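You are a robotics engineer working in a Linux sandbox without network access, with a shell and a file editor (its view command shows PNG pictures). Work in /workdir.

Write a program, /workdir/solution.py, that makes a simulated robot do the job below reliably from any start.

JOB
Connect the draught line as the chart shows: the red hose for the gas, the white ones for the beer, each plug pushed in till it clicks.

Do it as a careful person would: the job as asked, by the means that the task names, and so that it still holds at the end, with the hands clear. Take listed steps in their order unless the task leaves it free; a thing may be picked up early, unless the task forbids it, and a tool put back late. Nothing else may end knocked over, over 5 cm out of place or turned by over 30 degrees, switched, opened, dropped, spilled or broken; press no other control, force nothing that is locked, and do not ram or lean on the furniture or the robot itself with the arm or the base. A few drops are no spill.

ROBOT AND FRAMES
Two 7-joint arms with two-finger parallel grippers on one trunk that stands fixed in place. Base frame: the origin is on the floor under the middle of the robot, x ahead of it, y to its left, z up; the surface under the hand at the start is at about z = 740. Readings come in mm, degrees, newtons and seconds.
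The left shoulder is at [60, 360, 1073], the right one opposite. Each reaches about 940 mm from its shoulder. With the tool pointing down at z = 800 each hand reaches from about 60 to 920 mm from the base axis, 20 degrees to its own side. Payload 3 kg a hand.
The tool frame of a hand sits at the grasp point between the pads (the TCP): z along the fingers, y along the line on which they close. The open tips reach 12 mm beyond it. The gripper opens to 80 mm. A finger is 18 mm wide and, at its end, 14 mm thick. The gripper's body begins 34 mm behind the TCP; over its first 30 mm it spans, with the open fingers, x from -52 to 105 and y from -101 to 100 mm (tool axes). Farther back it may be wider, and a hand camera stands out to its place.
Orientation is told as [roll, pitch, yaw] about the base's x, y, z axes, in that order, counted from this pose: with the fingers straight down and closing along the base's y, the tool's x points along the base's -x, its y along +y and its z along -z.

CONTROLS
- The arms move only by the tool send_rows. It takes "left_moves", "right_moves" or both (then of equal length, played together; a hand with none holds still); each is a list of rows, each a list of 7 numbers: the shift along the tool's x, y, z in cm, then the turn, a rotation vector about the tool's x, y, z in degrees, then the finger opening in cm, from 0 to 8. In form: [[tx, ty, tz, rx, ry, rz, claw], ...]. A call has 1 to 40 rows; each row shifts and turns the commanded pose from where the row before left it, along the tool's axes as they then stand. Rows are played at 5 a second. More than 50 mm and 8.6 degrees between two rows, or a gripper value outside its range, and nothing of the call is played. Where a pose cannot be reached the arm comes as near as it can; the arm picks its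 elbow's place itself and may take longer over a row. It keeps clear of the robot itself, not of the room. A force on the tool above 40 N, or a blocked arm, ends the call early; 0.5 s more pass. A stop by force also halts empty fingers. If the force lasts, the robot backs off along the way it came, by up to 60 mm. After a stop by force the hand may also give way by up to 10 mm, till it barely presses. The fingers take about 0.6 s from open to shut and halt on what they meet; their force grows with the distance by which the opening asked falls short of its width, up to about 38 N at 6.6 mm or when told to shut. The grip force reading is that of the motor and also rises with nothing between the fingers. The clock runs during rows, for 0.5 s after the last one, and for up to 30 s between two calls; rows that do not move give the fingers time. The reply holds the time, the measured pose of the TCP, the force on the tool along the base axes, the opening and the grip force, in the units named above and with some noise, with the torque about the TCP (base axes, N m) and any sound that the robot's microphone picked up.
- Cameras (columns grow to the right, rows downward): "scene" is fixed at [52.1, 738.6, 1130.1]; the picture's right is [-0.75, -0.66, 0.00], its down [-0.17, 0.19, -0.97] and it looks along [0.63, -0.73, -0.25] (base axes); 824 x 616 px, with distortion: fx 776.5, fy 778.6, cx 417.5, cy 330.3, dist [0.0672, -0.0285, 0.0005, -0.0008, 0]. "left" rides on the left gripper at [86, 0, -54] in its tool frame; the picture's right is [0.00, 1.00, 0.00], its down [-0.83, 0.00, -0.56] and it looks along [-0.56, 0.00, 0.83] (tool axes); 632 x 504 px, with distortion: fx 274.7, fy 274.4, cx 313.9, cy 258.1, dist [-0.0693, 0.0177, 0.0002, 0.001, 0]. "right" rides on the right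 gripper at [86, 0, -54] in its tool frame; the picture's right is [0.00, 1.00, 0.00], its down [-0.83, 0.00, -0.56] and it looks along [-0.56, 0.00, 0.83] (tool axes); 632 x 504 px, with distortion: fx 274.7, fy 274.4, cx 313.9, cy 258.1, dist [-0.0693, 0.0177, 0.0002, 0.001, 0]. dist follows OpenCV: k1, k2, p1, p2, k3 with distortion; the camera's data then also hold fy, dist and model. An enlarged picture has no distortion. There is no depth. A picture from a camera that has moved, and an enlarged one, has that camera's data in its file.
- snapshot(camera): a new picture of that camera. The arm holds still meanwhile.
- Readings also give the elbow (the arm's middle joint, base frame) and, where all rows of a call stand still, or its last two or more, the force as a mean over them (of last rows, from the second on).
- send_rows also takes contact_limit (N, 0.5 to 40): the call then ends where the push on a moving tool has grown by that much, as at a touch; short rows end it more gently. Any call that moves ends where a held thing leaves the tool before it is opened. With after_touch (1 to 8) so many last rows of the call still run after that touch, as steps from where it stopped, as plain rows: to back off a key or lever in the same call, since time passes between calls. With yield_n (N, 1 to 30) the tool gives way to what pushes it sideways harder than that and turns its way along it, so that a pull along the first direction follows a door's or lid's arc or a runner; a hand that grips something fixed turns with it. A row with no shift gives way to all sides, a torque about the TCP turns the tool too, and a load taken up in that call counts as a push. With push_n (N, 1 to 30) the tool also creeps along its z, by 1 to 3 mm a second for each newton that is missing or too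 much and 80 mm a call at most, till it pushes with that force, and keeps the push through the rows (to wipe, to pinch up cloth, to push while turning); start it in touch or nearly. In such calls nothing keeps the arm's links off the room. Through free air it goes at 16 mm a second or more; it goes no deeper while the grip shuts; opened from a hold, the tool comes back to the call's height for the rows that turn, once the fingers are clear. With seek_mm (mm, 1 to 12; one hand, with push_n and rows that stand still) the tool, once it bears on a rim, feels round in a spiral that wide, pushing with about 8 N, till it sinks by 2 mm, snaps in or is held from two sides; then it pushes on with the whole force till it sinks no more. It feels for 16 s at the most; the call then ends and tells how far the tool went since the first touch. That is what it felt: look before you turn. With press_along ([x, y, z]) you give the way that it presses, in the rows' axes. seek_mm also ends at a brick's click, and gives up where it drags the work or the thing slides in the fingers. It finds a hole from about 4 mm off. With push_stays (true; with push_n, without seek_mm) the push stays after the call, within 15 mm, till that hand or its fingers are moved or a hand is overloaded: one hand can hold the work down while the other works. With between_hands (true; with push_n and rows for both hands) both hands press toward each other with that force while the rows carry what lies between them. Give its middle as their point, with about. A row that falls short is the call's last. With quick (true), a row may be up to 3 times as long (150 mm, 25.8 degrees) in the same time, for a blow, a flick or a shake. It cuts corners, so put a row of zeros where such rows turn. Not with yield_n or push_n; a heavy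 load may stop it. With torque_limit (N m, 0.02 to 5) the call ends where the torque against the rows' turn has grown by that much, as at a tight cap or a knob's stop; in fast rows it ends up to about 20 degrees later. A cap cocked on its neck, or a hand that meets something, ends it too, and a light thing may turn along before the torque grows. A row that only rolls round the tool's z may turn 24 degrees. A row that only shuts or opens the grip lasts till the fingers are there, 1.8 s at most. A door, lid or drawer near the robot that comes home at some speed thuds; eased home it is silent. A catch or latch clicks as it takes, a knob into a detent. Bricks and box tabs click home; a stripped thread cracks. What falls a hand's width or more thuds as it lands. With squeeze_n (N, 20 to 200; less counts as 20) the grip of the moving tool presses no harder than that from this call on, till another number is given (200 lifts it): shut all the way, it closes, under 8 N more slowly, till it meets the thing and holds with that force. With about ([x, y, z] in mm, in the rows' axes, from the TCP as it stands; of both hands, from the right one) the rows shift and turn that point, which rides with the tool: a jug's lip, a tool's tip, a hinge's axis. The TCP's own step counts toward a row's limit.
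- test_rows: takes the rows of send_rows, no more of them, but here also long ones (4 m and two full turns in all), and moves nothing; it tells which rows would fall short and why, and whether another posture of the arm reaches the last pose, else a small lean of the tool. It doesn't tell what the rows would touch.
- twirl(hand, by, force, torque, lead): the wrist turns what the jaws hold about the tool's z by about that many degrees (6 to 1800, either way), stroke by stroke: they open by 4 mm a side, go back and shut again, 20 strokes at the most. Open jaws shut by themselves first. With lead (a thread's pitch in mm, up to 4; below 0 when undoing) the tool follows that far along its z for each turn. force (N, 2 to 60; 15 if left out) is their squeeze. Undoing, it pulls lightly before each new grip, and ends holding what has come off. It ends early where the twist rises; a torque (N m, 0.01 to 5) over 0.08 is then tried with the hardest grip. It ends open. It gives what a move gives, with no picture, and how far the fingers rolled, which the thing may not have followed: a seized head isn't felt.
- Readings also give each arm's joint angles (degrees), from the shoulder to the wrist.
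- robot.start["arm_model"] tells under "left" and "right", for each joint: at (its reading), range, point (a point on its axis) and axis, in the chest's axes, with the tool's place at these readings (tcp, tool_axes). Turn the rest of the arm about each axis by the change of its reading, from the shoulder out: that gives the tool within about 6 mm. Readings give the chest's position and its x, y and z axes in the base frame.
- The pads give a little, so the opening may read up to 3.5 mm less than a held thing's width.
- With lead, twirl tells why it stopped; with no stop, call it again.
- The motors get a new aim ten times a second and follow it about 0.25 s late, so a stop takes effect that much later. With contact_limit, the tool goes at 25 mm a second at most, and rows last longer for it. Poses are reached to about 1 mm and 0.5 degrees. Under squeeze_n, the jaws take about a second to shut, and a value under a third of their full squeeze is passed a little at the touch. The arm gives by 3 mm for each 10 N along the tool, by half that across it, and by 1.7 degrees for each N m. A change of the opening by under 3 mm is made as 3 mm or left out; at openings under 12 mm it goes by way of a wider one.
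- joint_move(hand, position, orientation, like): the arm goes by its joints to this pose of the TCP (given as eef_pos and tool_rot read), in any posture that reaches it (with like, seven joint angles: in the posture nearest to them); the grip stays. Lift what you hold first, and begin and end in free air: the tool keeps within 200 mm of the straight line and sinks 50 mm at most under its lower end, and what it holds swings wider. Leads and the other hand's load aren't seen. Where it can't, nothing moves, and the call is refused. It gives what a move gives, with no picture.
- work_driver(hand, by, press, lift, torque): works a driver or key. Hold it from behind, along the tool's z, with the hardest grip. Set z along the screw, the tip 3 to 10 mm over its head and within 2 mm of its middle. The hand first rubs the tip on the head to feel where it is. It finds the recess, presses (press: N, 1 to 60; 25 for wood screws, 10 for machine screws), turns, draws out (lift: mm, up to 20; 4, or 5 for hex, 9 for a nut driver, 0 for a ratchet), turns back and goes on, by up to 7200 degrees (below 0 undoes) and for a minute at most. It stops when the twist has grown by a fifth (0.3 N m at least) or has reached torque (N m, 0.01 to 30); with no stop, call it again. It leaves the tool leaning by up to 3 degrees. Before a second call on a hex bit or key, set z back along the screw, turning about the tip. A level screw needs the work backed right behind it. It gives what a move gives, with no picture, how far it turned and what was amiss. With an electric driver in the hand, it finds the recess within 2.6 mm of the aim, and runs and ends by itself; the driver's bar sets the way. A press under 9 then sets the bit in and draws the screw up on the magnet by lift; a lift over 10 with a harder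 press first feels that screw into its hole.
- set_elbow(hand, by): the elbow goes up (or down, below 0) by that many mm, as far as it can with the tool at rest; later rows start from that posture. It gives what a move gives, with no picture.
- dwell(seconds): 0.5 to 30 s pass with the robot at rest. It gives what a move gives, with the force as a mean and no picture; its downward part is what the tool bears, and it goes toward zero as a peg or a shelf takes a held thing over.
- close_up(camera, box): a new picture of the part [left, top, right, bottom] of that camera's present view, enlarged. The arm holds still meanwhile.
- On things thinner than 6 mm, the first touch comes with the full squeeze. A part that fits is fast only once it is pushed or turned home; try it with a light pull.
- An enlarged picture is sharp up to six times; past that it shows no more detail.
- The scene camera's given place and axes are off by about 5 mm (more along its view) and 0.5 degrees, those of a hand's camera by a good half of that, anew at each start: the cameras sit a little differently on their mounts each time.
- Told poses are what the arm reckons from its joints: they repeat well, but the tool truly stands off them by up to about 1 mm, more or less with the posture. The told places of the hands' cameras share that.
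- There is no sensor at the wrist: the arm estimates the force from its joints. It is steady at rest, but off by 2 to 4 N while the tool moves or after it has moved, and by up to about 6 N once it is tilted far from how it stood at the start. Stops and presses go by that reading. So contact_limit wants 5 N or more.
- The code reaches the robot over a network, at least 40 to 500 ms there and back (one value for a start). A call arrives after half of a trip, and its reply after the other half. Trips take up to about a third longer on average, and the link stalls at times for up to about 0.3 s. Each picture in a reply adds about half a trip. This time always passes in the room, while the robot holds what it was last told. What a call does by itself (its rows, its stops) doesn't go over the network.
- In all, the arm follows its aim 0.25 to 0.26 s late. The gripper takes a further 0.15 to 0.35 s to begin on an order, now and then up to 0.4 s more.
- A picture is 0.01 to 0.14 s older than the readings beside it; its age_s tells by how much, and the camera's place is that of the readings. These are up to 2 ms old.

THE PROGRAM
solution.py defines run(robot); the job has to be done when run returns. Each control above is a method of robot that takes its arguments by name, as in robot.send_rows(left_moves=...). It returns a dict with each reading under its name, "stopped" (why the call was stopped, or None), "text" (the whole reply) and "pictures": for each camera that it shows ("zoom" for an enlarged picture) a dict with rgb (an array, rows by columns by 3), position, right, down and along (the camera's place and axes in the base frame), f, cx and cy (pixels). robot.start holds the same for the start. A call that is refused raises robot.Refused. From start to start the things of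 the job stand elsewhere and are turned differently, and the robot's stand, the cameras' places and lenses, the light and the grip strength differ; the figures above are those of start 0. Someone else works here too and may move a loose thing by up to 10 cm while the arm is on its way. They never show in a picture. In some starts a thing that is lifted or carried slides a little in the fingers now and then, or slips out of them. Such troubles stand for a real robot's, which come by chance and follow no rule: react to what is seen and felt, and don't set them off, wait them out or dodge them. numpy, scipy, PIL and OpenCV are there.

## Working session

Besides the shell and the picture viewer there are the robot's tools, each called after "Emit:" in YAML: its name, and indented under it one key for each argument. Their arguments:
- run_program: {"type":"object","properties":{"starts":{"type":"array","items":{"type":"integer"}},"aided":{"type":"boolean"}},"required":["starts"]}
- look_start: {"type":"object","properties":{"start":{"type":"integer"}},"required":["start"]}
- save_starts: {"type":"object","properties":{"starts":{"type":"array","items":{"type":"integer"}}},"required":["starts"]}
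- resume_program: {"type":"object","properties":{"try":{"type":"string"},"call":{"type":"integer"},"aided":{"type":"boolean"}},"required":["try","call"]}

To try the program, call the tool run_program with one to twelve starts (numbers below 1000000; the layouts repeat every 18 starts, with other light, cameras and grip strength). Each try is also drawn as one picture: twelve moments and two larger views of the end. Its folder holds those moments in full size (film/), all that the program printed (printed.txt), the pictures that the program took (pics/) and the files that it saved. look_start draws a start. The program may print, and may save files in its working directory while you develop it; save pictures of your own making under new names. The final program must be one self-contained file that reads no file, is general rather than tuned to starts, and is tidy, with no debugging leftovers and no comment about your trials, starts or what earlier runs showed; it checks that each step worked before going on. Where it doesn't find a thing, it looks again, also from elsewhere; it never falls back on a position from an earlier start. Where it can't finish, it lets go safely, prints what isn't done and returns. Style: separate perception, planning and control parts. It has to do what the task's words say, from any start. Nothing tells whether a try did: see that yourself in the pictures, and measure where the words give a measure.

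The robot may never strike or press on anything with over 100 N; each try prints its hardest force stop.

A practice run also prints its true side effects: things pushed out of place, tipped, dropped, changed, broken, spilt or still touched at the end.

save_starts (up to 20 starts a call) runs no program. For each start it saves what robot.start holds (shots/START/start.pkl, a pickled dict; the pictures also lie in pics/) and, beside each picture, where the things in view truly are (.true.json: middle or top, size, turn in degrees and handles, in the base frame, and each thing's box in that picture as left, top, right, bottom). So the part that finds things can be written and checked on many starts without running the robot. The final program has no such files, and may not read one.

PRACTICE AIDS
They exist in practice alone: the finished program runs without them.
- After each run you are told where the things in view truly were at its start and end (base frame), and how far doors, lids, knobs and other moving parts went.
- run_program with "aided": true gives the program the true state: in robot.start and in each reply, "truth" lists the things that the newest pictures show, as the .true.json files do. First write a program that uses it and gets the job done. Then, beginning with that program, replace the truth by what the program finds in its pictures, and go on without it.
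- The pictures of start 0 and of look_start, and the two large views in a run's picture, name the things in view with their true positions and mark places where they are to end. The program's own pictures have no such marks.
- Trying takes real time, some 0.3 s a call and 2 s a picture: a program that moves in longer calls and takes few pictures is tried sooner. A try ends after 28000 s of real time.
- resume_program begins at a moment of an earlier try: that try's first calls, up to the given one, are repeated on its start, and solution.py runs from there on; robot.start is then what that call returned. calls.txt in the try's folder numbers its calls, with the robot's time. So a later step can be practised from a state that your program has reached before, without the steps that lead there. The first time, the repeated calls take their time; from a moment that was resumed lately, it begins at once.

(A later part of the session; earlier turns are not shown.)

```bash
cd /workdir && cat parts/40_control.py
```

```text
# ---------------------------------------------------------------------------------------------
# Control
# ---------------------------------------------------------------------------------------------

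CAMERA_MOUNT = np.array([86.0, 0.0, -54.0, 0.0, 0.0, 0.0])
HOVER_Z = BENCH_Z + 250
PUSH = 28.0


class Hand:
    """One arm with its gripper and camera. Rows count from the pose last told, which is kept here."""

    def __init__(self, robot, side):
        self.robot, self.side = robot, side
        self.arm = Arm(robot.start, side)
        self.mount = CAMERA_MOUNT
        self.clicked = self.popped = False      # the sounds of a plug that goes home and of one that comes out
        self.note(robot.start)
        self.aim, self.opening = (self.position, self.axes), 80.0
        self.lens = robot.start["pictures"][side]
        self.lens_axes = {key: self.axes.T @ self.lens[key] for key in ("right", "down", "along")}
        self.parked = False

    def note(self, reply):
        self.position = np.array(reply[self.side + "_eef_pos"], float)
        self.axes = Rotation.from_euler("xyz", reply[self.side + "_tool_rot"], degrees=True).as_matrix() @ FINGERS_DOWN
        self.width = reply[self.side + "_grip_width"]
        self.report = reply["text"]
        sounds = " ".join(re.findall(r"^heard.*", self.report, re.MULTILINE))
        self.clicked |= "snap" in sounds or "click" in sounds
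        self.popped |= "pop" in sounds

    def rows_through(self, poses, step, turn):
        place, axes = self.aim
        rows = []
        for goal, goal_axes in poses:
            whole = Rotation.from_matrix(axes.T @ goal_axes).as_rotvec(degrees=True)
            count = int(max(1, np.ceil(np.linalg.norm(goal - place) / step), np.ceil(np.linalg.norm(whole) / turn)))
            for _ in range(count):
                rows.append([*(axes.T @ (goal - place) / count / 10), *(whole / count), self.opening / 10])
                axes = axes @ Rotation.from_rotvec(whole / count, degrees=True).as_matrix()
            place = goal
        return np.array(rows).tolist()

    def send(self, rows, **options):
        """Play rows; returns whether they ran to their end."""
        self.parked = False
        for first in range(0, len(rows), 40):
            reply = self.robot.send_rows(**{self.side + "_moves": rows[first:first + 40]}, **options)
            self.note(reply)
            place, axes = self.aim
            for row in rows[first:first + 40]:
                place = place + 10 * axes @ row[:3]
                axes = axes @ Rotation.from_rotvec(row[3:6], degrees=True).as_matrix()
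            short = np.linalg.norm(place - self.position) > 4 or np.trace(axes.T @ self.axes) < 2.995
            self.aim = (self.position, self.axes) if reply["stopped"] or short or "push_n" in options else (place, axes)
            if reply["stopped"] or short and "push_n" not in options:
                return False
        return True

    def move(self, *poses, step=40.0, turn=8.0, **options):
        return self.send(self.rows_through(poses, step, turn), **options)

    def shift(self, offset, **options):
        return self.move((self.aim[0] + offset, self.aim[1]), **options)

    def in_reach(self, *poses):
        rows = self.rows_through(poses, 1000.0, 90.0)
        return "fall short" not in self.robot.test_rows(**{self.side + "_moves": rows})["text"]

    def grip(self, opening):
        self.opening = opening
        self.send([[0, 0, 0, 0, 0, 0, opening / 10]] * 2)

    def press(self, rows, force, **options):
        """Play rows while pressing toward the appliances, and hold still for a second after them."""
        self.send(rows + [[0, 0, 0, 0, 0, 0, self.opening / 10]] * 5, push_n=force,
                  press_along=(self.axes.T @ X).tolist(), **options)

    def seek(self):
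        """Feel round for a socket ahead and push in; returns whether it was found."""
        self.press([], PUSH, seek_mm=6)
        told = re.search(r"since the first touch: \[(.*?)\]", self.report)
        went = np.array(told[1].split(","), float) if told else np.zeros(3)
        return (went[0] > 3.5 or "bears again" in self.report) and abs(went @ self.axes[:, 1]) < 3.5

    def settle(self):
        """With no load on the hand, it stands where it was last told to."""
        self.aim = self.position, self.axes

    def rise(self):
        if self.position[2] < HOVER_Z - 5:
            self.shift((HOVER_Z - self.aim[0][2]) * Z)

    def swing(self, place, axes, yaw):
        """Move by the joints, into the posture that suits that yaw; returns whether the hand arrived."""
        self.parked = False
        posture, _ = self.arm.posture(place, axes, yaw)
        angles = Rotation.from_matrix(axes @ FINGERS_DOWN).as_euler("xyz", degrees=True)
        try:
            self.note(self.robot.joint_move(hand=self.side, position=place.tolist(), orientation=angles.tolist(),
                                            like=posture.tolist()))
        except self.robot.Refused:
            return False
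        arrived = np.linalg.norm(self.position - place) < 5
        self.aim = (place, axes) if arrived else (self.position, self.axes)
        return arrived

    def jump(self, *goal):
        """Go to a (place, axes, yaw) high above the bench, if need be by way of an easy pose."""
        easy = np.array([500.0, -100.0 * self.arm.sign, BENCH_Z + 380]), FINGERS_DOWN, 0.0
        if not (self.swing(*goal) or self.swing(*easy) and self.swing(*goal)):
            raise Trouble(f"the {self.side} hand cannot get there")

    def park(self):
        if not self.parked:
            self.rise()
            self.jump(np.array([350.0, -480.0 * self.arm.sign, BENCH_Z + 380]), FINGERS_DOWN, 0.0)
            self.parked = True

    def place_camera(self, eye, yaw, tilt, roll=0.0):
        axes = hand_axes(yaw, tilt, roll)
        self.jump(eye - axes @ self.mount[:3], axes, yaw)

    def look(self, points=None):
        """A picture; with `points`, an enlarged one of the part that holds them."""
        if points is None:
            reply = self.robot.snapshot(camera=self.side)
        else:
            lens = dict(self.lens, **{key: self.axes @ axis for key, axis in self.lens_axes.items()})
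            uv = View(lens, self.position, self.axes, self.mount).project(points)
            size = np.array(self.lens["rgb"].shape[1::-1])
            low = np.clip(uv.min(axis=0), 0, size - 60)
            high = np.clip(uv.max(axis=0), low + 60, size)
            reply = self.robot.close_up(camera=self.side, box=np.r_[low, high].astype(int).tolist())
        return View(next(iter(reply["pictures"].values())), self.position, self.axes, self.mount)

    def look_round(self, point, reach):
        return self.look(point + np.c_[grid((-reach, reach), (-reach, reach)), np.zeros(4)])


def hover(hand, grip, height):
    """Bring the upright, open hand over the place of a grip."""
    hand.jump(np.r_[grip.start[:2], HOVER_Z], hand_axes(grip.start[2]), grip.start[2])
    hand.opening = grip.opening
    if not hand.shift((BENCH_Z + height - HOVER_Z) * Z):
        raise Trouble("the place is out of reach")


def look_from_beside(hand, scene, point, yaw):
    """Views of a point from one side of the hand's place: one, or none if there is no room."""
    above, axes = hand.aim
    beside = max((above + side * axes[:, 1] for side in (-100, 100)),
                 key=lambda place: min(scene.firm_gap(place, axes), 20) - hand.arm.strain(place, axes, yaw))
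    views = [hand.look_round(point, 35)] if scene.firm_gap(beside, axes) > 5 and hand.move((beside, axes)) else []
    hand.move((above, axes))
    return views


def aim_at_plug(hand, scene, move):
    """Look at the plug from several places; returns the pose in which to grip it and the plug as seen."""
    grip, colour = move.grip, move.hose.colour
    seen = move.hose.ends[grip.link > 0]
    hover(hand, grip, 140)
    views = [hand.look_round(seen.centre, 40)]
    plug, contrast = fit_plug(views, colour, seen, 8)
    if contrast < 0.7 or abs(plug.yaw - seen.yaw) > 15:
        raise Trouble("the plug is not where it was")
    if grip.kind == INSERT:
        views += look_from_beside(hand, scene, plug.centre, grip.start[2])
    place, axes = hold_pose(scene, grip, plug)
    if not hand.move((place + 55 * Z, axes), step=20):
        raise Trouble("the plug is out of reach")
    views.append(hand.look_round(plug.centre, 30))
    plug, contrast = fit_plug(views, colour, plug, 2)
    if contrast < 0.55:
        raise Trouble("the plug has moved")
    return hold_pose(scene, grip, plug), plug


def aim_at_stretch(hand, move):
    """Look along the stretch of hose from close by; returns the pose in which to grip it."""
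    grip = move.grip
    hover(hand, grip, 80)
    spot = move.hose.points[np.linalg.norm(move.hose.points[:, :2] - grip.start[:2], axis=1).argmin()]
    spot = np.r_[grip.start[:2], spot[2]]
    shift, contrast = find_stretch(hand.look_round(spot, 35), move.hose.colour, spot, grip.start[2])
    if contrast < 0.6:
        raise Trouble("the hose is not where it was")
    place, axes = floor_poses(grip.start, 0.0)
    return place + shift * heading(grip.start[2] + 90), axes


def aim_at_rake(hand, move):
    """See from close by that the hose still lies as it did; returns the pose in which to begin raking."""
    grip, points = move.grip, move.hose.points
    hover(hand, grip, 140)
    k = np.linalg.norm(points[1:-1, :2] - grip.start[:2], axis=1).argmin() + 1
    view = hand.look_round(points[k], 35)
    shift, contrast = find_stretch(view, move.hose.colour, points[k], yaw_of(points[k + 1] - points[k - 1]))
    if contrast < 0.5 or abs(shift) > 4:
        raise Trouble("the hose is not where it was")
    place, axes = floor_poses(grip.start, grip.tilt)
    if not hand.move((np.r_[place[:2], hand.aim[0][2]], axes)):
        raise Trouble("the place is out of reach")
    return place, axes


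def aim(hand, scene, move):
    """The pose in which the move begins, and the plug there, if any."""
    grip = move.grip
    if grip.on_plug:
        return aim_at_plug(hand, scene, move)
    return (aim_at_stretch(hand, move) if grip.kind == PULL else aim_at_rake(hand, move)), None


def lower(hand, place, axes):
    """Lower the open fingers to the bench."""
    hand.move((np.r_[place[:2], place[2] + 50], axes), step=20)
    if not hand.move((place, axes), step=10, contact_limit=9) and hand.position[2] > place[2] + 1.5:
        raise Trouble("the fingers met something")


def check_hold(hand, width):
    if not width - 3.5 < hand.width < width + 2.5:
        raise Trouble(f"the fingers are {hand.width:.0f} mm apart, not {width:.0f}")


def take_hold(hand, grip):
    """Shut the fingers. If they shut on nothing, the hose may be propped up: try further up."""
    hand.grip(0.0)
    for _ in range(2):
        if hand.width < 2:
            hand.grip(grip.opening)
            hand.shift(14 * Z, step=14)
            hand.grip(0.0)
    check_hold(hand, grip.width)


def pick_route(hand, scene, move, first):
    """A route for the move that the arm can play, at best one that leaves the wrist unwound."""
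    grip, ending, proof = move.grip, [], []
    if grip.kind == INSERT:
        place, axes = socket_pose(scene.sockets[grip.port], grip.port, grip.roll, HOME + 4)
        ending, proof = [(place, axes)], [(place - 60 * X, axes), (place - 60 * X + 40 * Z, FINGERS_DOWN)]
    for extra in (ending + proof, ending):
        for route in routes(scene, move, hand.arm):
            if hand.in_reach(first, *route, *extra):
                return route
    raise Trouble("the move is out of reach")


def carry(hand, scene, move, route):
    """Take the hose along the route, feeling for snags unless it hangs free."""
    feeling = {"contact_limit": 14}
    backed_out = hand.aim[0] + backing_out(scene, move), hand.aim[1]
    if not (hand.move(backed_out, route[0], step=18, **feeling)
            and hand.move(*route[1:], step=15, turn=6, **({} if move.grip.kind == HOIST else feeling))):
        raise Trouble("the hose has caught on something or slipped")


def push_home(hand, pose):
    """Push on a plug whose stem is in a socket till it clicks; `pose` gives the hand's pose for a depth."""
    def depth():
        return hand.position[0] - pose(0)[0][0]

    def push():
        hand.shift((HOME + 9 - depth()) * X, step=1.2, contact_limit=34)

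    place, axes = pose(0)
    up = np.cross(X, axes[:, 1])
    offset = (hand.position - place) @ up
    if abs(offset) < 2.5:
        push()
    for beyond in (0, 2, 5):        # aslant in the fingers: it straightens as the hand comes in line with the socket
        if not hand.clicked and depth() < HOME - 2:
            hand.press(hand.rows_through([(pose(depth())[0] - np.copysign(beyond, offset) * up, axes)], 0.8, 1.0), PUSH)
    if not hand.clicked and depth() > HOME - 4:
        push()
    if not hand.clicked and depth() > HOME - 2:     # slid back in the fingers: take it anew
        hand.grip(PLUG_OPENING)
        hand.settle()
        hand.move(pose(HOME - 7), step=3, turn=3)
        hand.grip(0.0)
        push()


def plug_in(hand, socket, grip, tip):
    """Push the plug in hand into the socket till it clicks; `tip` is the end of its stem in the tool frame."""
    def pose(depth):
        axes = hand_axes(0.0, grip.tilt, grip.roll)
        return socket + depth * X - axes @ tip, axes

    hand.clicked = False
    hand.move(pose(-20), step=15, contact_limit=20)
    hand.move(pose(-3), step=10, contact_limit=8)
    check_hold(hand, grip.width)
    if hand.seek() and not hand.clicked:
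        push_home(hand, pose)
    if not hand.clicked:
        hand.shift(-10 * X, step=3)
        hand.shift((pose(-20)[0][0] - hand.aim[0][0]) * X, step=10, contact_limit=20)
        hand.settle()
        raise Trouble("the plug does not click")
    hand.shift(4 * X, step=1.0, contact_limit=15)       # all the way home
    hand.grip(PLUG_OPENING)
    hand.shift(-50 * hand.axes[:, 2], step=15)


def press_again(hand, place, axes):
    """Grip a plug that stands in its socket, at that pose, and push till it clicks or goes no further."""
    above = place - 50 * axes[:, 2]
    hand.jump(np.r_[above[:2], HOVER_Z], axes, 0.0)
    hand.opening = PLUG_OPENING
    try:
        if not (hand.move((above + 30 * Z, axes))
                and hand.move((above, axes), (place, axes), step=10, contact_limit=9)):
            raise Trouble("the fingers met something")
        hand.grip(0.0)
        check_hold(hand, 2 * PLUG_RADIUS)
        hand.clicked = False
        if hand.shift(22 * X, step=1.2, contact_limit=34) and not hand.clicked:
            raise Trouble("the plug slides in the fingers")
        hand.shift(4 * X, step=1.0, contact_limit=15)
    finally:
        hand.grip(PLUG_OPENING)
        hand.shift(-50 * hand.axes[:, 2], step=15, contact_limit=12)
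        withdraw(hand)


def carry_back(hand, route):
    """Take what is still in hand back along the route."""
    if hand.width > 2:
        nearest = np.argmin([np.linalg.norm(place - hand.position) + 50 * np.linalg.norm(axes - hand.axes)
                             for place, axes in route])
        hand.move(*route[nearest::-1], step=18, turn=7, contact_limit=20)


def rise_freely(hand):
    """Rise from the bench; returns False, back down again, if a hose has hooked on a finger."""
    start = hand.aim[0][2]
    for height in (BENCH_Z + 85, HOVER_Z):
        if hand.aim[0][2] < height and not hand.shift((height - hand.aim[0][2]) * Z, step=20, contact_limit=12):
            hand.shift(min(start + 5 - hand.aim[0][2], 0.0) * Z, step=20)
            return False
        hand.opening = 80.0
    return True


def withdraw(hand):
    for opening in (50.0, 80.0, 30.0):
        if rise_freely(hand):
            return
        hand.grip(opening)


def let_go(hand, grip):
    """Put down what the hand still holds, and rise."""
    if hand.opening == 0:
        if hand.width > 2:
            hand.shift(min(floor_height(grip.tilt) + 4 - hand.aim[0][2], 0.0) * Z, step=10, contact_limit=8)
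        hand.grip(grip.opening)
    withdraw(hand)
```

```bash
cd /workdir && sed -n 1,460p parts/30_planning.py
```

```text
# ---------------------------------------------------------------------------------------------
# Planning
# ---------------------------------------------------------------------------------------------

# --- The arm and the hand ---

class Arm:
    """Kinematics of one arm, from the model that the robot tells."""
    FLANGE, WRIST_OFFSET = 207.0, 88.0

    def __init__(self, start, side):
        model, chest = start["arm_model"][side], np.array(start["chest position"])
        self.sign = 1 if side == "right" else -1
        self.home, self.ranges = np.array(model["at"], float), np.array(model["range"], float)
        self.points, self.tcp = np.array(model["point"]) + chest, np.array(model["tcp"]) + chest
        self.joint_axes = np.array(model["axis"]) / np.linalg.norm(model["axis"], axis=1, keepdims=True)
        self.tool_axes = np.array(model["tool_axes"], float).T

    def swing(self, places):
        return self.sign * yaw_of(places - self.points[0])

    def within_range(self, yaws):
        """The same yaws, wound the way that the wrist can turn."""
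        return wrap(yaws - 75 * self.sign) + 75 * self.sign

    def safe_tilt(self, places, yaws):
        """The most that the hand may tilt without lining up with the forearm, which flips the wrist."""
        way = places - self.points[0]
        lean = (np.hypot(way[..., 0], way[..., 1]) - 300) / 9.5
        return lean - 10 + 0.35 * np.abs(wrap(yaws - yaw_of(way)))

    def strain(self, places, axes, yaws):
        """A quick guess at how hard poses are to reach: 0 is easy, 1 and more is out of range."""
        flange = places - self.FLANGE * axes[..., 2]
        way = np.einsum("...i,...ij->...j", self.points[0] - flange, axes)
        span = np.hypot(np.hypot(way[..., 0], way[..., 1]) - self.WRIST_OFFSET, way[..., 2])
        twist = np.abs(self.swing(places) - self.sign * yaws - self.ranges[6].mean()) - np.ptp(self.ranges[6]) / 2
        return np.maximum.reduce([0 * span, (span - 640) / 65, (300 - span) / 85, (twist + 55) / 45])

    def forward(self, posture):
        turns = Rotation.from_rotvec(self.joint_axes * (posture - self.home)[:, None], degrees=True).as_matrix()
        turn, shift = np.eye(3), np.zeros(3)
        for joint, point in zip(turns, self.points):
            turn, shift = turn @ joint, shift + turn @ (point - joint @ point)
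        return turn @ self.tcp + shift, turn @ self.tool_axes

    def posture(self, place, axes, yaw):
        """Joint angles for a pose, with the elbow as upright as may be, and by how much they miss it."""
        def residuals(posture):
            tcp, tool_axes = self.forward(posture)
            return np.r_[place - tcp, 200 * (axes - tool_axes).ravel(), 0.03 * posture[2], 0.01 * posture[4]]

        low, high = self.ranges[:, 0] + 4, self.ranges[:, 1] - 4
        swing = self.swing(place)
        guess = np.clip([swing, 20, 0, 110, 0, 50, swing - self.sign * yaw], low + 1, high - 1)
        fit = optimize.least_squares(residuals, guess, bounds=(low, high), ftol=1e-3, max_nfev=30)
        return fit.x, np.linalg.norm(fit.fun[:-2])


def box(middle, half, lean=0.0):
    return np.array(middle, float), np.array(half, float), Rotation.from_euler("y", lean, degrees=True).as_matrix()


CAMERA_BOX = box((92.5, 0, -69), (12.5, 13, 15), -34)
HAND_BOXES = (box((0, 0, -40), (13, 101, 6)),              # underside of the body
              box((0, 0, -73), (22, 101, 28)),             # body
              box((-37, 0, -66), (15, 15, 22)),            # bracket on its front
              box((0, 0, -165), (46, 46, 55)),             # wrist
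              CAMERA_BOX)
HAND_CORNERS = np.concatenate([middle + (np.array(list(itertools.product((-1, 1), repeat=3))) * half) @ lean.T
                               for middle, half, lean in HAND_BOXES])
FINGER_TIP, FINGER_HALF_WIDTH, FINGER_THICKNESS = 12.5, 9.0, 14.0
CLUTTER_TOP = BENCH_Z + 175


def finger_box(opening):
    """The space that the open fingers take or close on."""
    return box((0, 0, FINGER_TIP - 27), (FINGER_HALF_WIDTH, opening / 2 + FINGER_THICKNESS, 27))


def gap_to_balls(boxes, places, axes, balls):
    """Least gap between boxes in the tool frame and balls (x, y, z, radius), for each pose."""
    local = np.float32(balls[..., :3] - places[..., None, :]) @ np.float32(axes)
    gaps = []
    for middle, half, lean in boxes:
        beyond = np.abs((local - np.float32(middle)) @ np.float32(lean)) - np.float32(half)
        gaps.append(np.linalg.norm(np.maximum(beyond, 0), axis=-1) + np.minimum(beyond.max(axis=-1), 0))
    return (np.min(gaps, axis=0) - balls[..., 3]).min(axis=-1, initial=100.0)


def plug_balls(end):
    along = np.array([-28.0, -19.0, -9.0, 0.0, 9.0, 18.0, 25.0])
    return np.c_[end.centre + np.outer(along, heading(end.yaw)), [3.0, 5.0, 9.0, 9.0, 9.0, 4.0, 4.0]]


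def hose_balls(hose):
    points = along_curve(hose.points, np.arange(0, arc_lengths(hose.points)[-1], 8.0))
    return np.concatenate([np.c_[points, np.full(len(points), HOSE_RADIUS)]]
                          + [plug_balls(end) for end in hose.ends if end and not end.port])


def plan_view(*balls):
    """A function that tells how far points are from the nearest ball as seen from above, up to 60 mm."""
    tree = cKDTree(np.concatenate([np.zeros((0, 4)), *balls])[:, :2])
    return lambda points: np.minimum(tree.query(points[..., :2], distance_upper_bound=60)[0], 60)


@dataclass
class Scene:
    """What the last look at the bench showed."""
    sockets: dict
    area: tuple
    hoses: list
    taken: tuple
    strays: np.ndarray

    @property
    def face_x(self):
        return min(place[0] for place in self.sockets.values())

    def inside(self, points):
        """How far points are from the open edges of the bench."""
        return np.minimum(points[..., 0] - self.area[0], points[..., 1] - self.area[1])

    def firm_gap(self, places, axes, face=True):
        """Least gap between the hand and what does not give: appliances, seated plugs, things at the side."""
        corners = places[..., None, :] + HAND_CORNERS @ np.swapaxes(axes, -1, -2)
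        taper = 0.3 * np.maximum(corners[..., 2] - (BENCH_Z + 100), 0)
        gap = np.maximum(self.area[2] + taper - corners[..., 1], corners[..., 2] - CLUTTER_TOP)
        if face:
            gap = np.minimum(gap, self.face_x - corners[..., 0])
        seated = np.reshape([plug_balls(seated_end(p, self.sockets[p]))[:5] for p in self.taken], (-1, 4))
        boxes = HAND_BOXES + (finger_box(PLUG_OPENING),)
        return np.minimum(gap.min(axis=-1), gap_to_balls(boxes, places, axes, seated))


# --- A hose that slides on the bench ---

LINKS = np.r_[PLUG_TIP + PLUG_TAIL, np.full(20, HOSE_LENGTH / 20), PLUG_TIP + PLUG_TAIL]
STATIONS = np.r_[0.0, np.cumsum(LINKS)]
PLUG_LINKS = (0, len(LINKS) - 1)
FRICTION = np.r_[160.0, 170.0, LINKS[2:-1], 170.0, 160.0]    # on each node, that of 1 mm of hose being 1
STIFFNESS = 230.0 ** 3                                       # against bending, in the same units
BALL_STATIONS = np.linspace(4, STATIONS[-1] - 4, 55)
BALL_SHARES = np.array([np.interp(BALL_STATIONS, STATIONS, row) for row in np.eye(len(STATIONS))]).T
BALL_RADII = np.where(np.abs(np.minimum(BALL_STATIONS, BALL_STATIONS[::-1]) - PLUG_TIP) < PLUG_HALF, 9.0, 4.0)


def chain_of(hose):
    """The hose from above as a chain of LINKS from tip to tip; a stretch out of sight goes on straight."""
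    points = hose.points[:, :2]
    first, last = hose.ends
    if last is None:
        onward = heading(yaw_of(points[-1] - points[-min(4, len(points))]))[:2]
        points = np.r_[points, [points[-1] + onward * max(HOSE_LENGTH - arc_lengths(points)[-1], 1.0)]]
    else:
        onward = heading(last.yaw)[:2]
    nodes = along_curve(points, np.linspace(0, arc_lengths(points)[-1], len(LINKS) - 1))
    return np.r_[[nodes[0] + LINKS[0] * heading(first.yaw)[:2]], nodes, [nodes[-1] + LINKS[-1] * onward]]


def link_yaws(chains):
    return np.degrees(np.unwrap(np.radians(yaw_of(np.diff(chains, axis=-2)))))


def chain_balls(chains, link=None):
    """Balls along chains that lie on the bench, leaving out those near `link`."""
    kept = np.full(len(BALL_STATIONS), True)
    if link is not None:
        kept = (BALL_STATIONS < STATIONS[link] - 45) | (BALL_STATIONS > STATIONS[link + 1] + 45)
    places, radii = BALL_SHARES[kept] @ chains, BALL_RADII[kept]
    return np.concatenate([places, np.broadcast_to(np.c_[BENCH_Z + radii, radii], places.shape)], axis=-1)


def from_tip(chains, link):
    """The chains in the order that ends with the plug at `link`."""
    return chains if link else chains[..., ::-1, :]


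def plug_poses(chains, link, back=0.0):
    """x, y and yaw of a point so far behind the middle of the plug at `link`."""
    tail, tip = np.moveaxis(from_tip(chains, link)[..., -2:, :], -2, 0)
    return np.concatenate([tip + (tail - tip) * (PLUG_TIP + back) / LINKS[0], yaw_of(tip - tail)[..., None]], axis=-1)


def laid_down(tips, yaws, turns):
    """Chains as a hanging hose comes to lie, from the held plug's tip on: two legs and a bend of `turns`."""
    middles = (STATIONS[1:] + STATIONS[:-1]) / 2
    bow, bend = ramp(middles, 50, 110), ramp(middles, STATIONS[-1] / 2 - 50, STATIONS[-1] / 2 + 50)
    angles = yaws[:, None] + 180 + np.outer(turns, bend) + np.outer(7 * np.sign(turns), bend - bow)
    links = LINKS[:, None] * heading(angles)[..., :2]
    return np.cumsum(np.concatenate([tips[:, None], links], axis=1), axis=1)


def self_gap(chains):
    """How near the two halves of each chain come to each other."""
    places, third = BALL_SHARES @ chains, len(BALL_STATIONS) * 2 // 5
    return np.linalg.norm(places[..., :third, None, :] - places[..., None, -third:, :], axis=-1).min(axis=(-2, -1))


def slide(chain, friction, pinned, targets, walls, stiffness):
    """Slow motion of a springy chain with dry friction, for a batch of moves.

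    At rest the chain makes a half turn. `pinned` (step, move, node) tells which nodes follow
    `targets`; no node passes its greatest x and y in `walls`. Returns the nodes after each step.
    """
    count = len(LINKS)
    angles = np.radians(link_yaws(chain))
    state = np.tile(np.r_[chain[0], angles], (pinned.shape[1], 1))
    turn = angles[-1] - angles[0]
    rest = np.r_[0.0, 0.0, angles + np.linspace(0, np.copysign(np.pi, turn) - turn, count)]
    bends = np.c_[np.zeros((count - 1, 2)), np.diff(np.eye(count), axis=0)]
    springs = np.r_[2.0, np.ones(count - 3), 2.0] / LINKS[1]
    bending = np.reshape(stiffness, (-1, 1, 1)) * (bends.T * springs @ bends)
    moved_first = np.r_[0, 0, 1:count + 1]
    shared_first = np.maximum.outer(moved_first, moved_first)
    diagonal = np.arange(2, count + 2)

    def unfold():
        links = LINKS[:, None] * np.stack([np.cos(state[:, 2:]), np.sin(state[:, 2:])], axis=-1)
        return np.cumsum(np.concatenate([state[:, None, :2], links], axis=1), axis=1), links

    def beyond(values):
        return np.cumsum(values[:, ::-1], axis=1)[:, ::-1]

    nodes, links = unfold()
    slip, history = np.ones(pinned.shape[1:]), []
    for drag, pins, target, wall in zip(friction, pinned, targets, walls):
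        before = nodes
        goal = np.where(pins[..., None], target, before)
        for _ in range(4):
            hold = np.where(pins, 3e4, drag / np.maximum(slip, 0.1))[..., None]
            contact = 1000.0 * (nodes > wall)
            force = beyond(hold * (goal - nodes) + contact * (wall - nodes))[:, moved_first]
            weight = beyond(hold + contact)
            lever = np.concatenate([np.broadcast_to(np.eye(2), (len(state), 2, 2)), links[..., ::-1] * [-1, 1]], axis=1)
            system = bending + sum(lever[:, :, None, c] * lever[:, None, :, c] * weight[:, shared_first, c]
                                   for c in (0, 1))
            system[:, diagonal, diagonal] += 200.0 + np.clip((force[:, 2:] * links).sum(axis=2), 0, 1e6)
            push = (lever * force).sum(axis=2) - (bending @ (state - rest)[..., None])[..., 0]
            step = np.linalg.solve(system, push[..., None])[..., 0]
            state = state + step * 0.5 / np.maximum(np.abs(step[:, 2:]).max(axis=1, keepdims=True), 0.5)
            nodes, links = unfold()
            slip = np.linalg.norm(nodes - before, axis=2)
        history.append(nodes)
    return np.array(history)


# --- Moves ---

INSERT, HOIST, PULL, RAKE = "insert", "hoist", "pull", "rake"
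LIFT = {INSERT: 60.0, HOIST: 330.0, PULL: 25.0, RAKE: 0.0}
ARCH = 150.0        # a hose that is caught on another one or on an edge is hoisted so much higher
PLUG_OPENING, STEM_OPENING, HOSE_OPENING, RAKE_OPENINGS = 25.0, 15.0, 20.0, (15.0, 45.0, 80.0)
RUN_UP = 42.0       # straight stretch before the stem reaches the socket
HOME = 16.0         # depth of the stem in the socket when it has clicked
MOST_TILT = 34.0    # beyond it the camera touches the bench before the fingers do
STEPS = 28


@dataclass
class Grip:
    """How a hand takes on a hose.

    It holds a plug in order to insert it in `port` or to hoist the whole hose to another place,
    holds one link of the chain in order to pull it along, or rakes the hose away from the
    appliances with open fingers.
    """
    kind: str
    side: str
    start: np.ndarray   # x, y and yaw of the TCP
    opening: float
    cost: float
    tilt: float = 0.0
    link: int = None
    back: float = 0.0   # how far the TCP is behind the middle of the plug
    port: str = None
    roll: float = 0.0
    arch: float = 0.0   # how much higher the hand goes half way

    @property
    def on_plug(self):
        return self.link in PLUG_LINKS

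    @property
    def width(self):
        """Of what it holds."""
        return 2 * (HOSE_RADIUS if not self.on_plug else STEM_RADIUS if self.back < -PLUG_HALF else PLUG_RADIUS)


@dataclass
class Move:
    hose: Hose
    grip: Grip
    controls: np.ndarray    # of a cubic curve in x, y and yaw
    cost: float
    outcome: np.ndarray     # the chain that it should leave
    line: tuple = ()        # the two ports whose joining it serves


def floor_height(tilt):
    """Height of the TCP at which the finger tips all but touch the bench."""
    return BENCH_Z + 0.9 + FINGER_TIP * np.cos(np.radians(tilt)) + FINGER_HALF_WIDTH * np.sin(np.radians(tilt))


def floor_poses(starts, tilt):
    places = starts * [1, 1, 0] + np.multiply.outer(floor_height(tilt), Z)
    return places, hand_axes(starts[..., 2], tilt)


def plug_hold(port):
    """Tilt of the hand and the TCP's distance behind the plug's middle; the tall cooler needs more room."""
    return (30.0, 13.0) if port.startswith("COOLER") else (25.0, 6.0)


def path_poses(grips, controls, steps=STEPS):
    """Places, axes and yaws of the TCP along a curve for each grip: it rises at once and rolls on the way."""
    t = np.linspace(0, 1, steps + 1)[1:]
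    track = np.stack([(1 - t) ** 3, 3 * t * (1 - t) ** 2, 3 * t * t * (1 - t), t ** 3], axis=1) @ controls
    tilt, roll, lift, arch = np.transpose([(g.tilt, g.roll, LIFT[g.kind], g.arch) for g in grips])[..., None]
    height = floor_height(tilt) + lift + arch * np.sin(np.pi * t)
    return np.dstack([track[..., :2], height]), hand_axes(track[..., 2], tilt, roll * ramp(t, 0.25, 0.7)), track[..., 2]


def path_of(grip, controls, steps):
    return [part[0] for part in path_poses([grip], controls[None], steps)]


def socket_pose(socket, port, roll, depth):
    """Pose of the TCP with the stem of the plug that it holds `depth` deep in the socket."""
    tilt, back = plug_hold(port)
    above = floor_height(tilt) - BENCH_Z - PLUG_RADIUS
    up = Rotation.from_euler("x", roll, degrees=True).apply(Z)
    return socket + above * up + (depth - PLUG_TIP - back) * X, hand_axes(0.0, tilt, roll)


def hold_pose(scene, grip, plug):
    """Pose of the TCP on a plug. One that is to be inserted is held square, even if it is propped up."""
    yaw = plug.yaw + 180 * round((grip.start[2] - plug.yaw) / 180)
    place, axes = floor_poses(np.r_[(plug.centre - grip.back * heading(plug.yaw))[:2], yaw], grip.tilt)
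    if grip.kind != INSERT:
        return place, axes
    pitch = np.clip(plug.pitch * ramp(abs(plug.pitch), 1.5, 3.5), -20, MOST_TILT - grip.tilt)
    flat = np.r_[plug.centre[:2], BENCH_Z + PLUG_RADIUS]
    turn = Rotation.from_rotvec(-pitch * heading(plug.yaw + 90), degrees=True).as_matrix()
    square = flat + turn @ (place - flat) + np.clip(plug.centre[2] - flat[2] - 1, 0, 15) * Z
    square[2] = max(square[2], floor_height(grip.tilt + pitch))
    return (square, turn @ axes) if scene.firm_gap(square, turn @ axes) > 3 else (place, axes)


def roll_for(scene, port):
    """The least roll with which the hand has room at a socket, or None."""
    return next((roll for roll in (0.0, 15.0, -15.0, 28.0, -28.0)
                 if scene.firm_gap(*socket_pose(scene.sockets[port], port, roll, HOME), face=False) > 3), None)


def regrip_pose(scene, port):
    """Pose of the TCP on a plug that stands in its socket, or None if the hand has no room there."""
    roll = roll_for(replace(scene, taken=tuple(other for other in scene.taken if other != port)), port)
    if roll is None:
        return None
    place, axes = socket_pose(scene.sockets[port], port, roll, HOME - 4)
    balls = np.concatenate([np.zeros((0, 4))] + [hose_balls(hose) for hose in scene.hoses if port not in hose.ports])
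    return (place, axes) if gap_to_balls((finger_box(PLUG_OPENING),), place, axes, balls) > 0 else None


def backing_out(scene, move):
    """The shift that draws the stem of the gripped plug from under other hoses, which it would hook."""
    grip = move.grip
    if not grip.on_plug:
        return np.zeros(3)
    plug = move.hose.ends[grip.link > 0]
    points = np.concatenate([scene.strays] + [hose_balls(hose)[:, :3] for hose in scene.hoses if hose is not move.hose])
    ahead, aside = ((points - plug.centre) @ heading(plug.yaw + turn) for turn in (0, 90))
    across = ahead[(np.abs(aside) < 12) & (ahead > 0)]
    shift = min(across.min(initial=np.inf) - PLUG_TIP - 10, 0.0) * heading(plug.yaw)
    place, axes = floor_poses(grip.start, grip.tilt)
    return shift if scene.firm_gap(place + shift, axes) > 3 else np.zeros(3)


def routes(scene, move, arm):
    """The poses of a move from the grip on, with the hand more or less upright on the way."""
    grip = move.grip
    lift = LIFT[grip.kind]
    place, axes = floor_poses(grip.start, grip.tilt)
    place = place + backing_out(scene, move)
    places, all_axes, yaws = path_of(grip, move.controls, 14)
    places, all_axes, yaws = np.r_[[place + lift * Z], places], np.r_[[axes], all_axes], np.r_[grip.start[2], yaws]
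    last = {HOIST: (45 - lift) * Z, RAKE: 6 * X}.get(grip.kind, 0.0)
    easing = np.clip(grip.tilt - arm.safe_tilt(places, yaws), 0, grip.tilt)
    for dips in (easing, 0.0, grip.tilt / 2, grip.tilt) if grip.kind in (INSERT, HOIST) else (0.0,):
        dips = np.outer(dips + np.zeros(len(places)), Y)
        eased = places + 0.6 * dips[:, 1:2] * Z, all_axes @ Rotation.from_rotvec(dips, degrees=True).as_matrix()
        if not dips.any() or scene.firm_gap(*eased).min() > 3:
            yield [(places[0], axes), *zip(*eased), (places[-1], all_axes[-1]), (places[-1] + last, all_axes[-1])]


# --- Choosing the next move ---

# Costs are counted roughly in extra moves.
BLOCKED = 3.0       # what is done only as a last resort
BARRED = 30.0       # what is never done


def shortfall(gap, wanted, least, price=BLOCKED, slope=0.05):
    """A small cost for less room than is wanted, a large one for less than is needed."""
    return 0.5 * ramp(gap, wanted, least) + (gap < least) * (price + slope * (least - gap))


def edge_cost(inside):
    """Cost of a plug that lies so far from the edge of the bench."""
    return 1.5 * ramp(inside, 50, 10) ** 2 + BLOCKED * ramp(inside, 12, -5) + np.maximum(-inside, 0) / 40


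def strain_cost(strain):
    return 0.8 * np.minimum(strain, 1) ** 2 + (strain > 1) * (BLOCKED + 0.5 * strain)


def fencing(scene, line, chains):
    """Cost of the hoses `chains` being fenced in once the two ports of `line` are joined.

    It is the higher the nearer they lie to the appliances, where they are hard to get out.
    """
    first, second = (scene.sockets[port][:2] for port in line)
    half = np.array([0.0, abs(first[1] - second[1]) / 2 + 20])
    half[0] = 40 + np.sqrt(max((HOSE_LENGTH / 2) ** 2 - half[1] ** 2, 1.0))
    within = ramp(np.linalg.norm((chains - (first + second) / 2) / half, axis=-1), 1.1, 0.8)
    within *= 1 + 2 * ramp(scene.face_x - chains[..., 0], 170, 70)
    return 6.0 * within.mean(axis=-1) + 3.0 * (within[..., 1] + within[..., -2])


class Planner:
    """Searches for the best next move with one hose, whose loose plugs are meant for the ports of `line`."""

    def __init__(self, scene, hose, line, arms, failed, random):
        self.scene, self.hose, self.line = scene, hose, line
        self.arms, self.failed, self.random = arms, failed, random
        self.chain = chain_of(hose)
        self.loose = [link for link, end in zip(PLUG_LINKS, hose.ends) if not (end and end.port)]
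        self.seated = [link for link in PLUG_LINKS if link not in self.loose]
        self.plug_nodes = np.isin(np.arange(len(STATIONS)), [link + k for link in self.loose for k in (0, 1)])
        self.ports = [port for port in line if port not in scene.taken and self.leaves_room(port)]
        self.linked = [other for other in hose.beneath if hose in other.beneath and not other.ports]
        self.crossed = self_gap(self.chain) < 10
        balls = {other: hose_balls(other) for other in scene.hoses if other is not hose}
        self.others = np.concatenate([np.c_[scene.strays, np.full(len(scene.strays), HOSE_RADIUS)], *balls.values()])
        self.fixed = np.concatenate([np.zeros((0, 4))] + [balls[other] for other in balls if len(other.ports) == 2])
        self.movable = {other: plan_view(balls[other]) for other in balls if len(other.ports) < 2}
        hanging = self.others[:, 2] > BENCH_Z + 20
        self.to_lying, self.to_hanging = plan_view(self.others[~hanging]), plan_view(self.others[hanging])
        shadows = self.others[hanging] * [1, 1, 0, 1] + [0, 0, BENCH_Z + HOSE_RADIUS, 0]
        self.others = np.r_[self.others, shadows]       # the fingers come from above
        self.to_fixed, self.to_upper = plan_view(self.fixed), plan_view(*(balls[other] for other in hose.beneath))

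    def leaves_room(self, port):
        """Whether the hand has room at a socket, and still has at the others once it is taken."""
        after = replace(self.scene, taken=self.scene.taken + (port,))
        return roll_for(self.scene, port) is not None and all(
```

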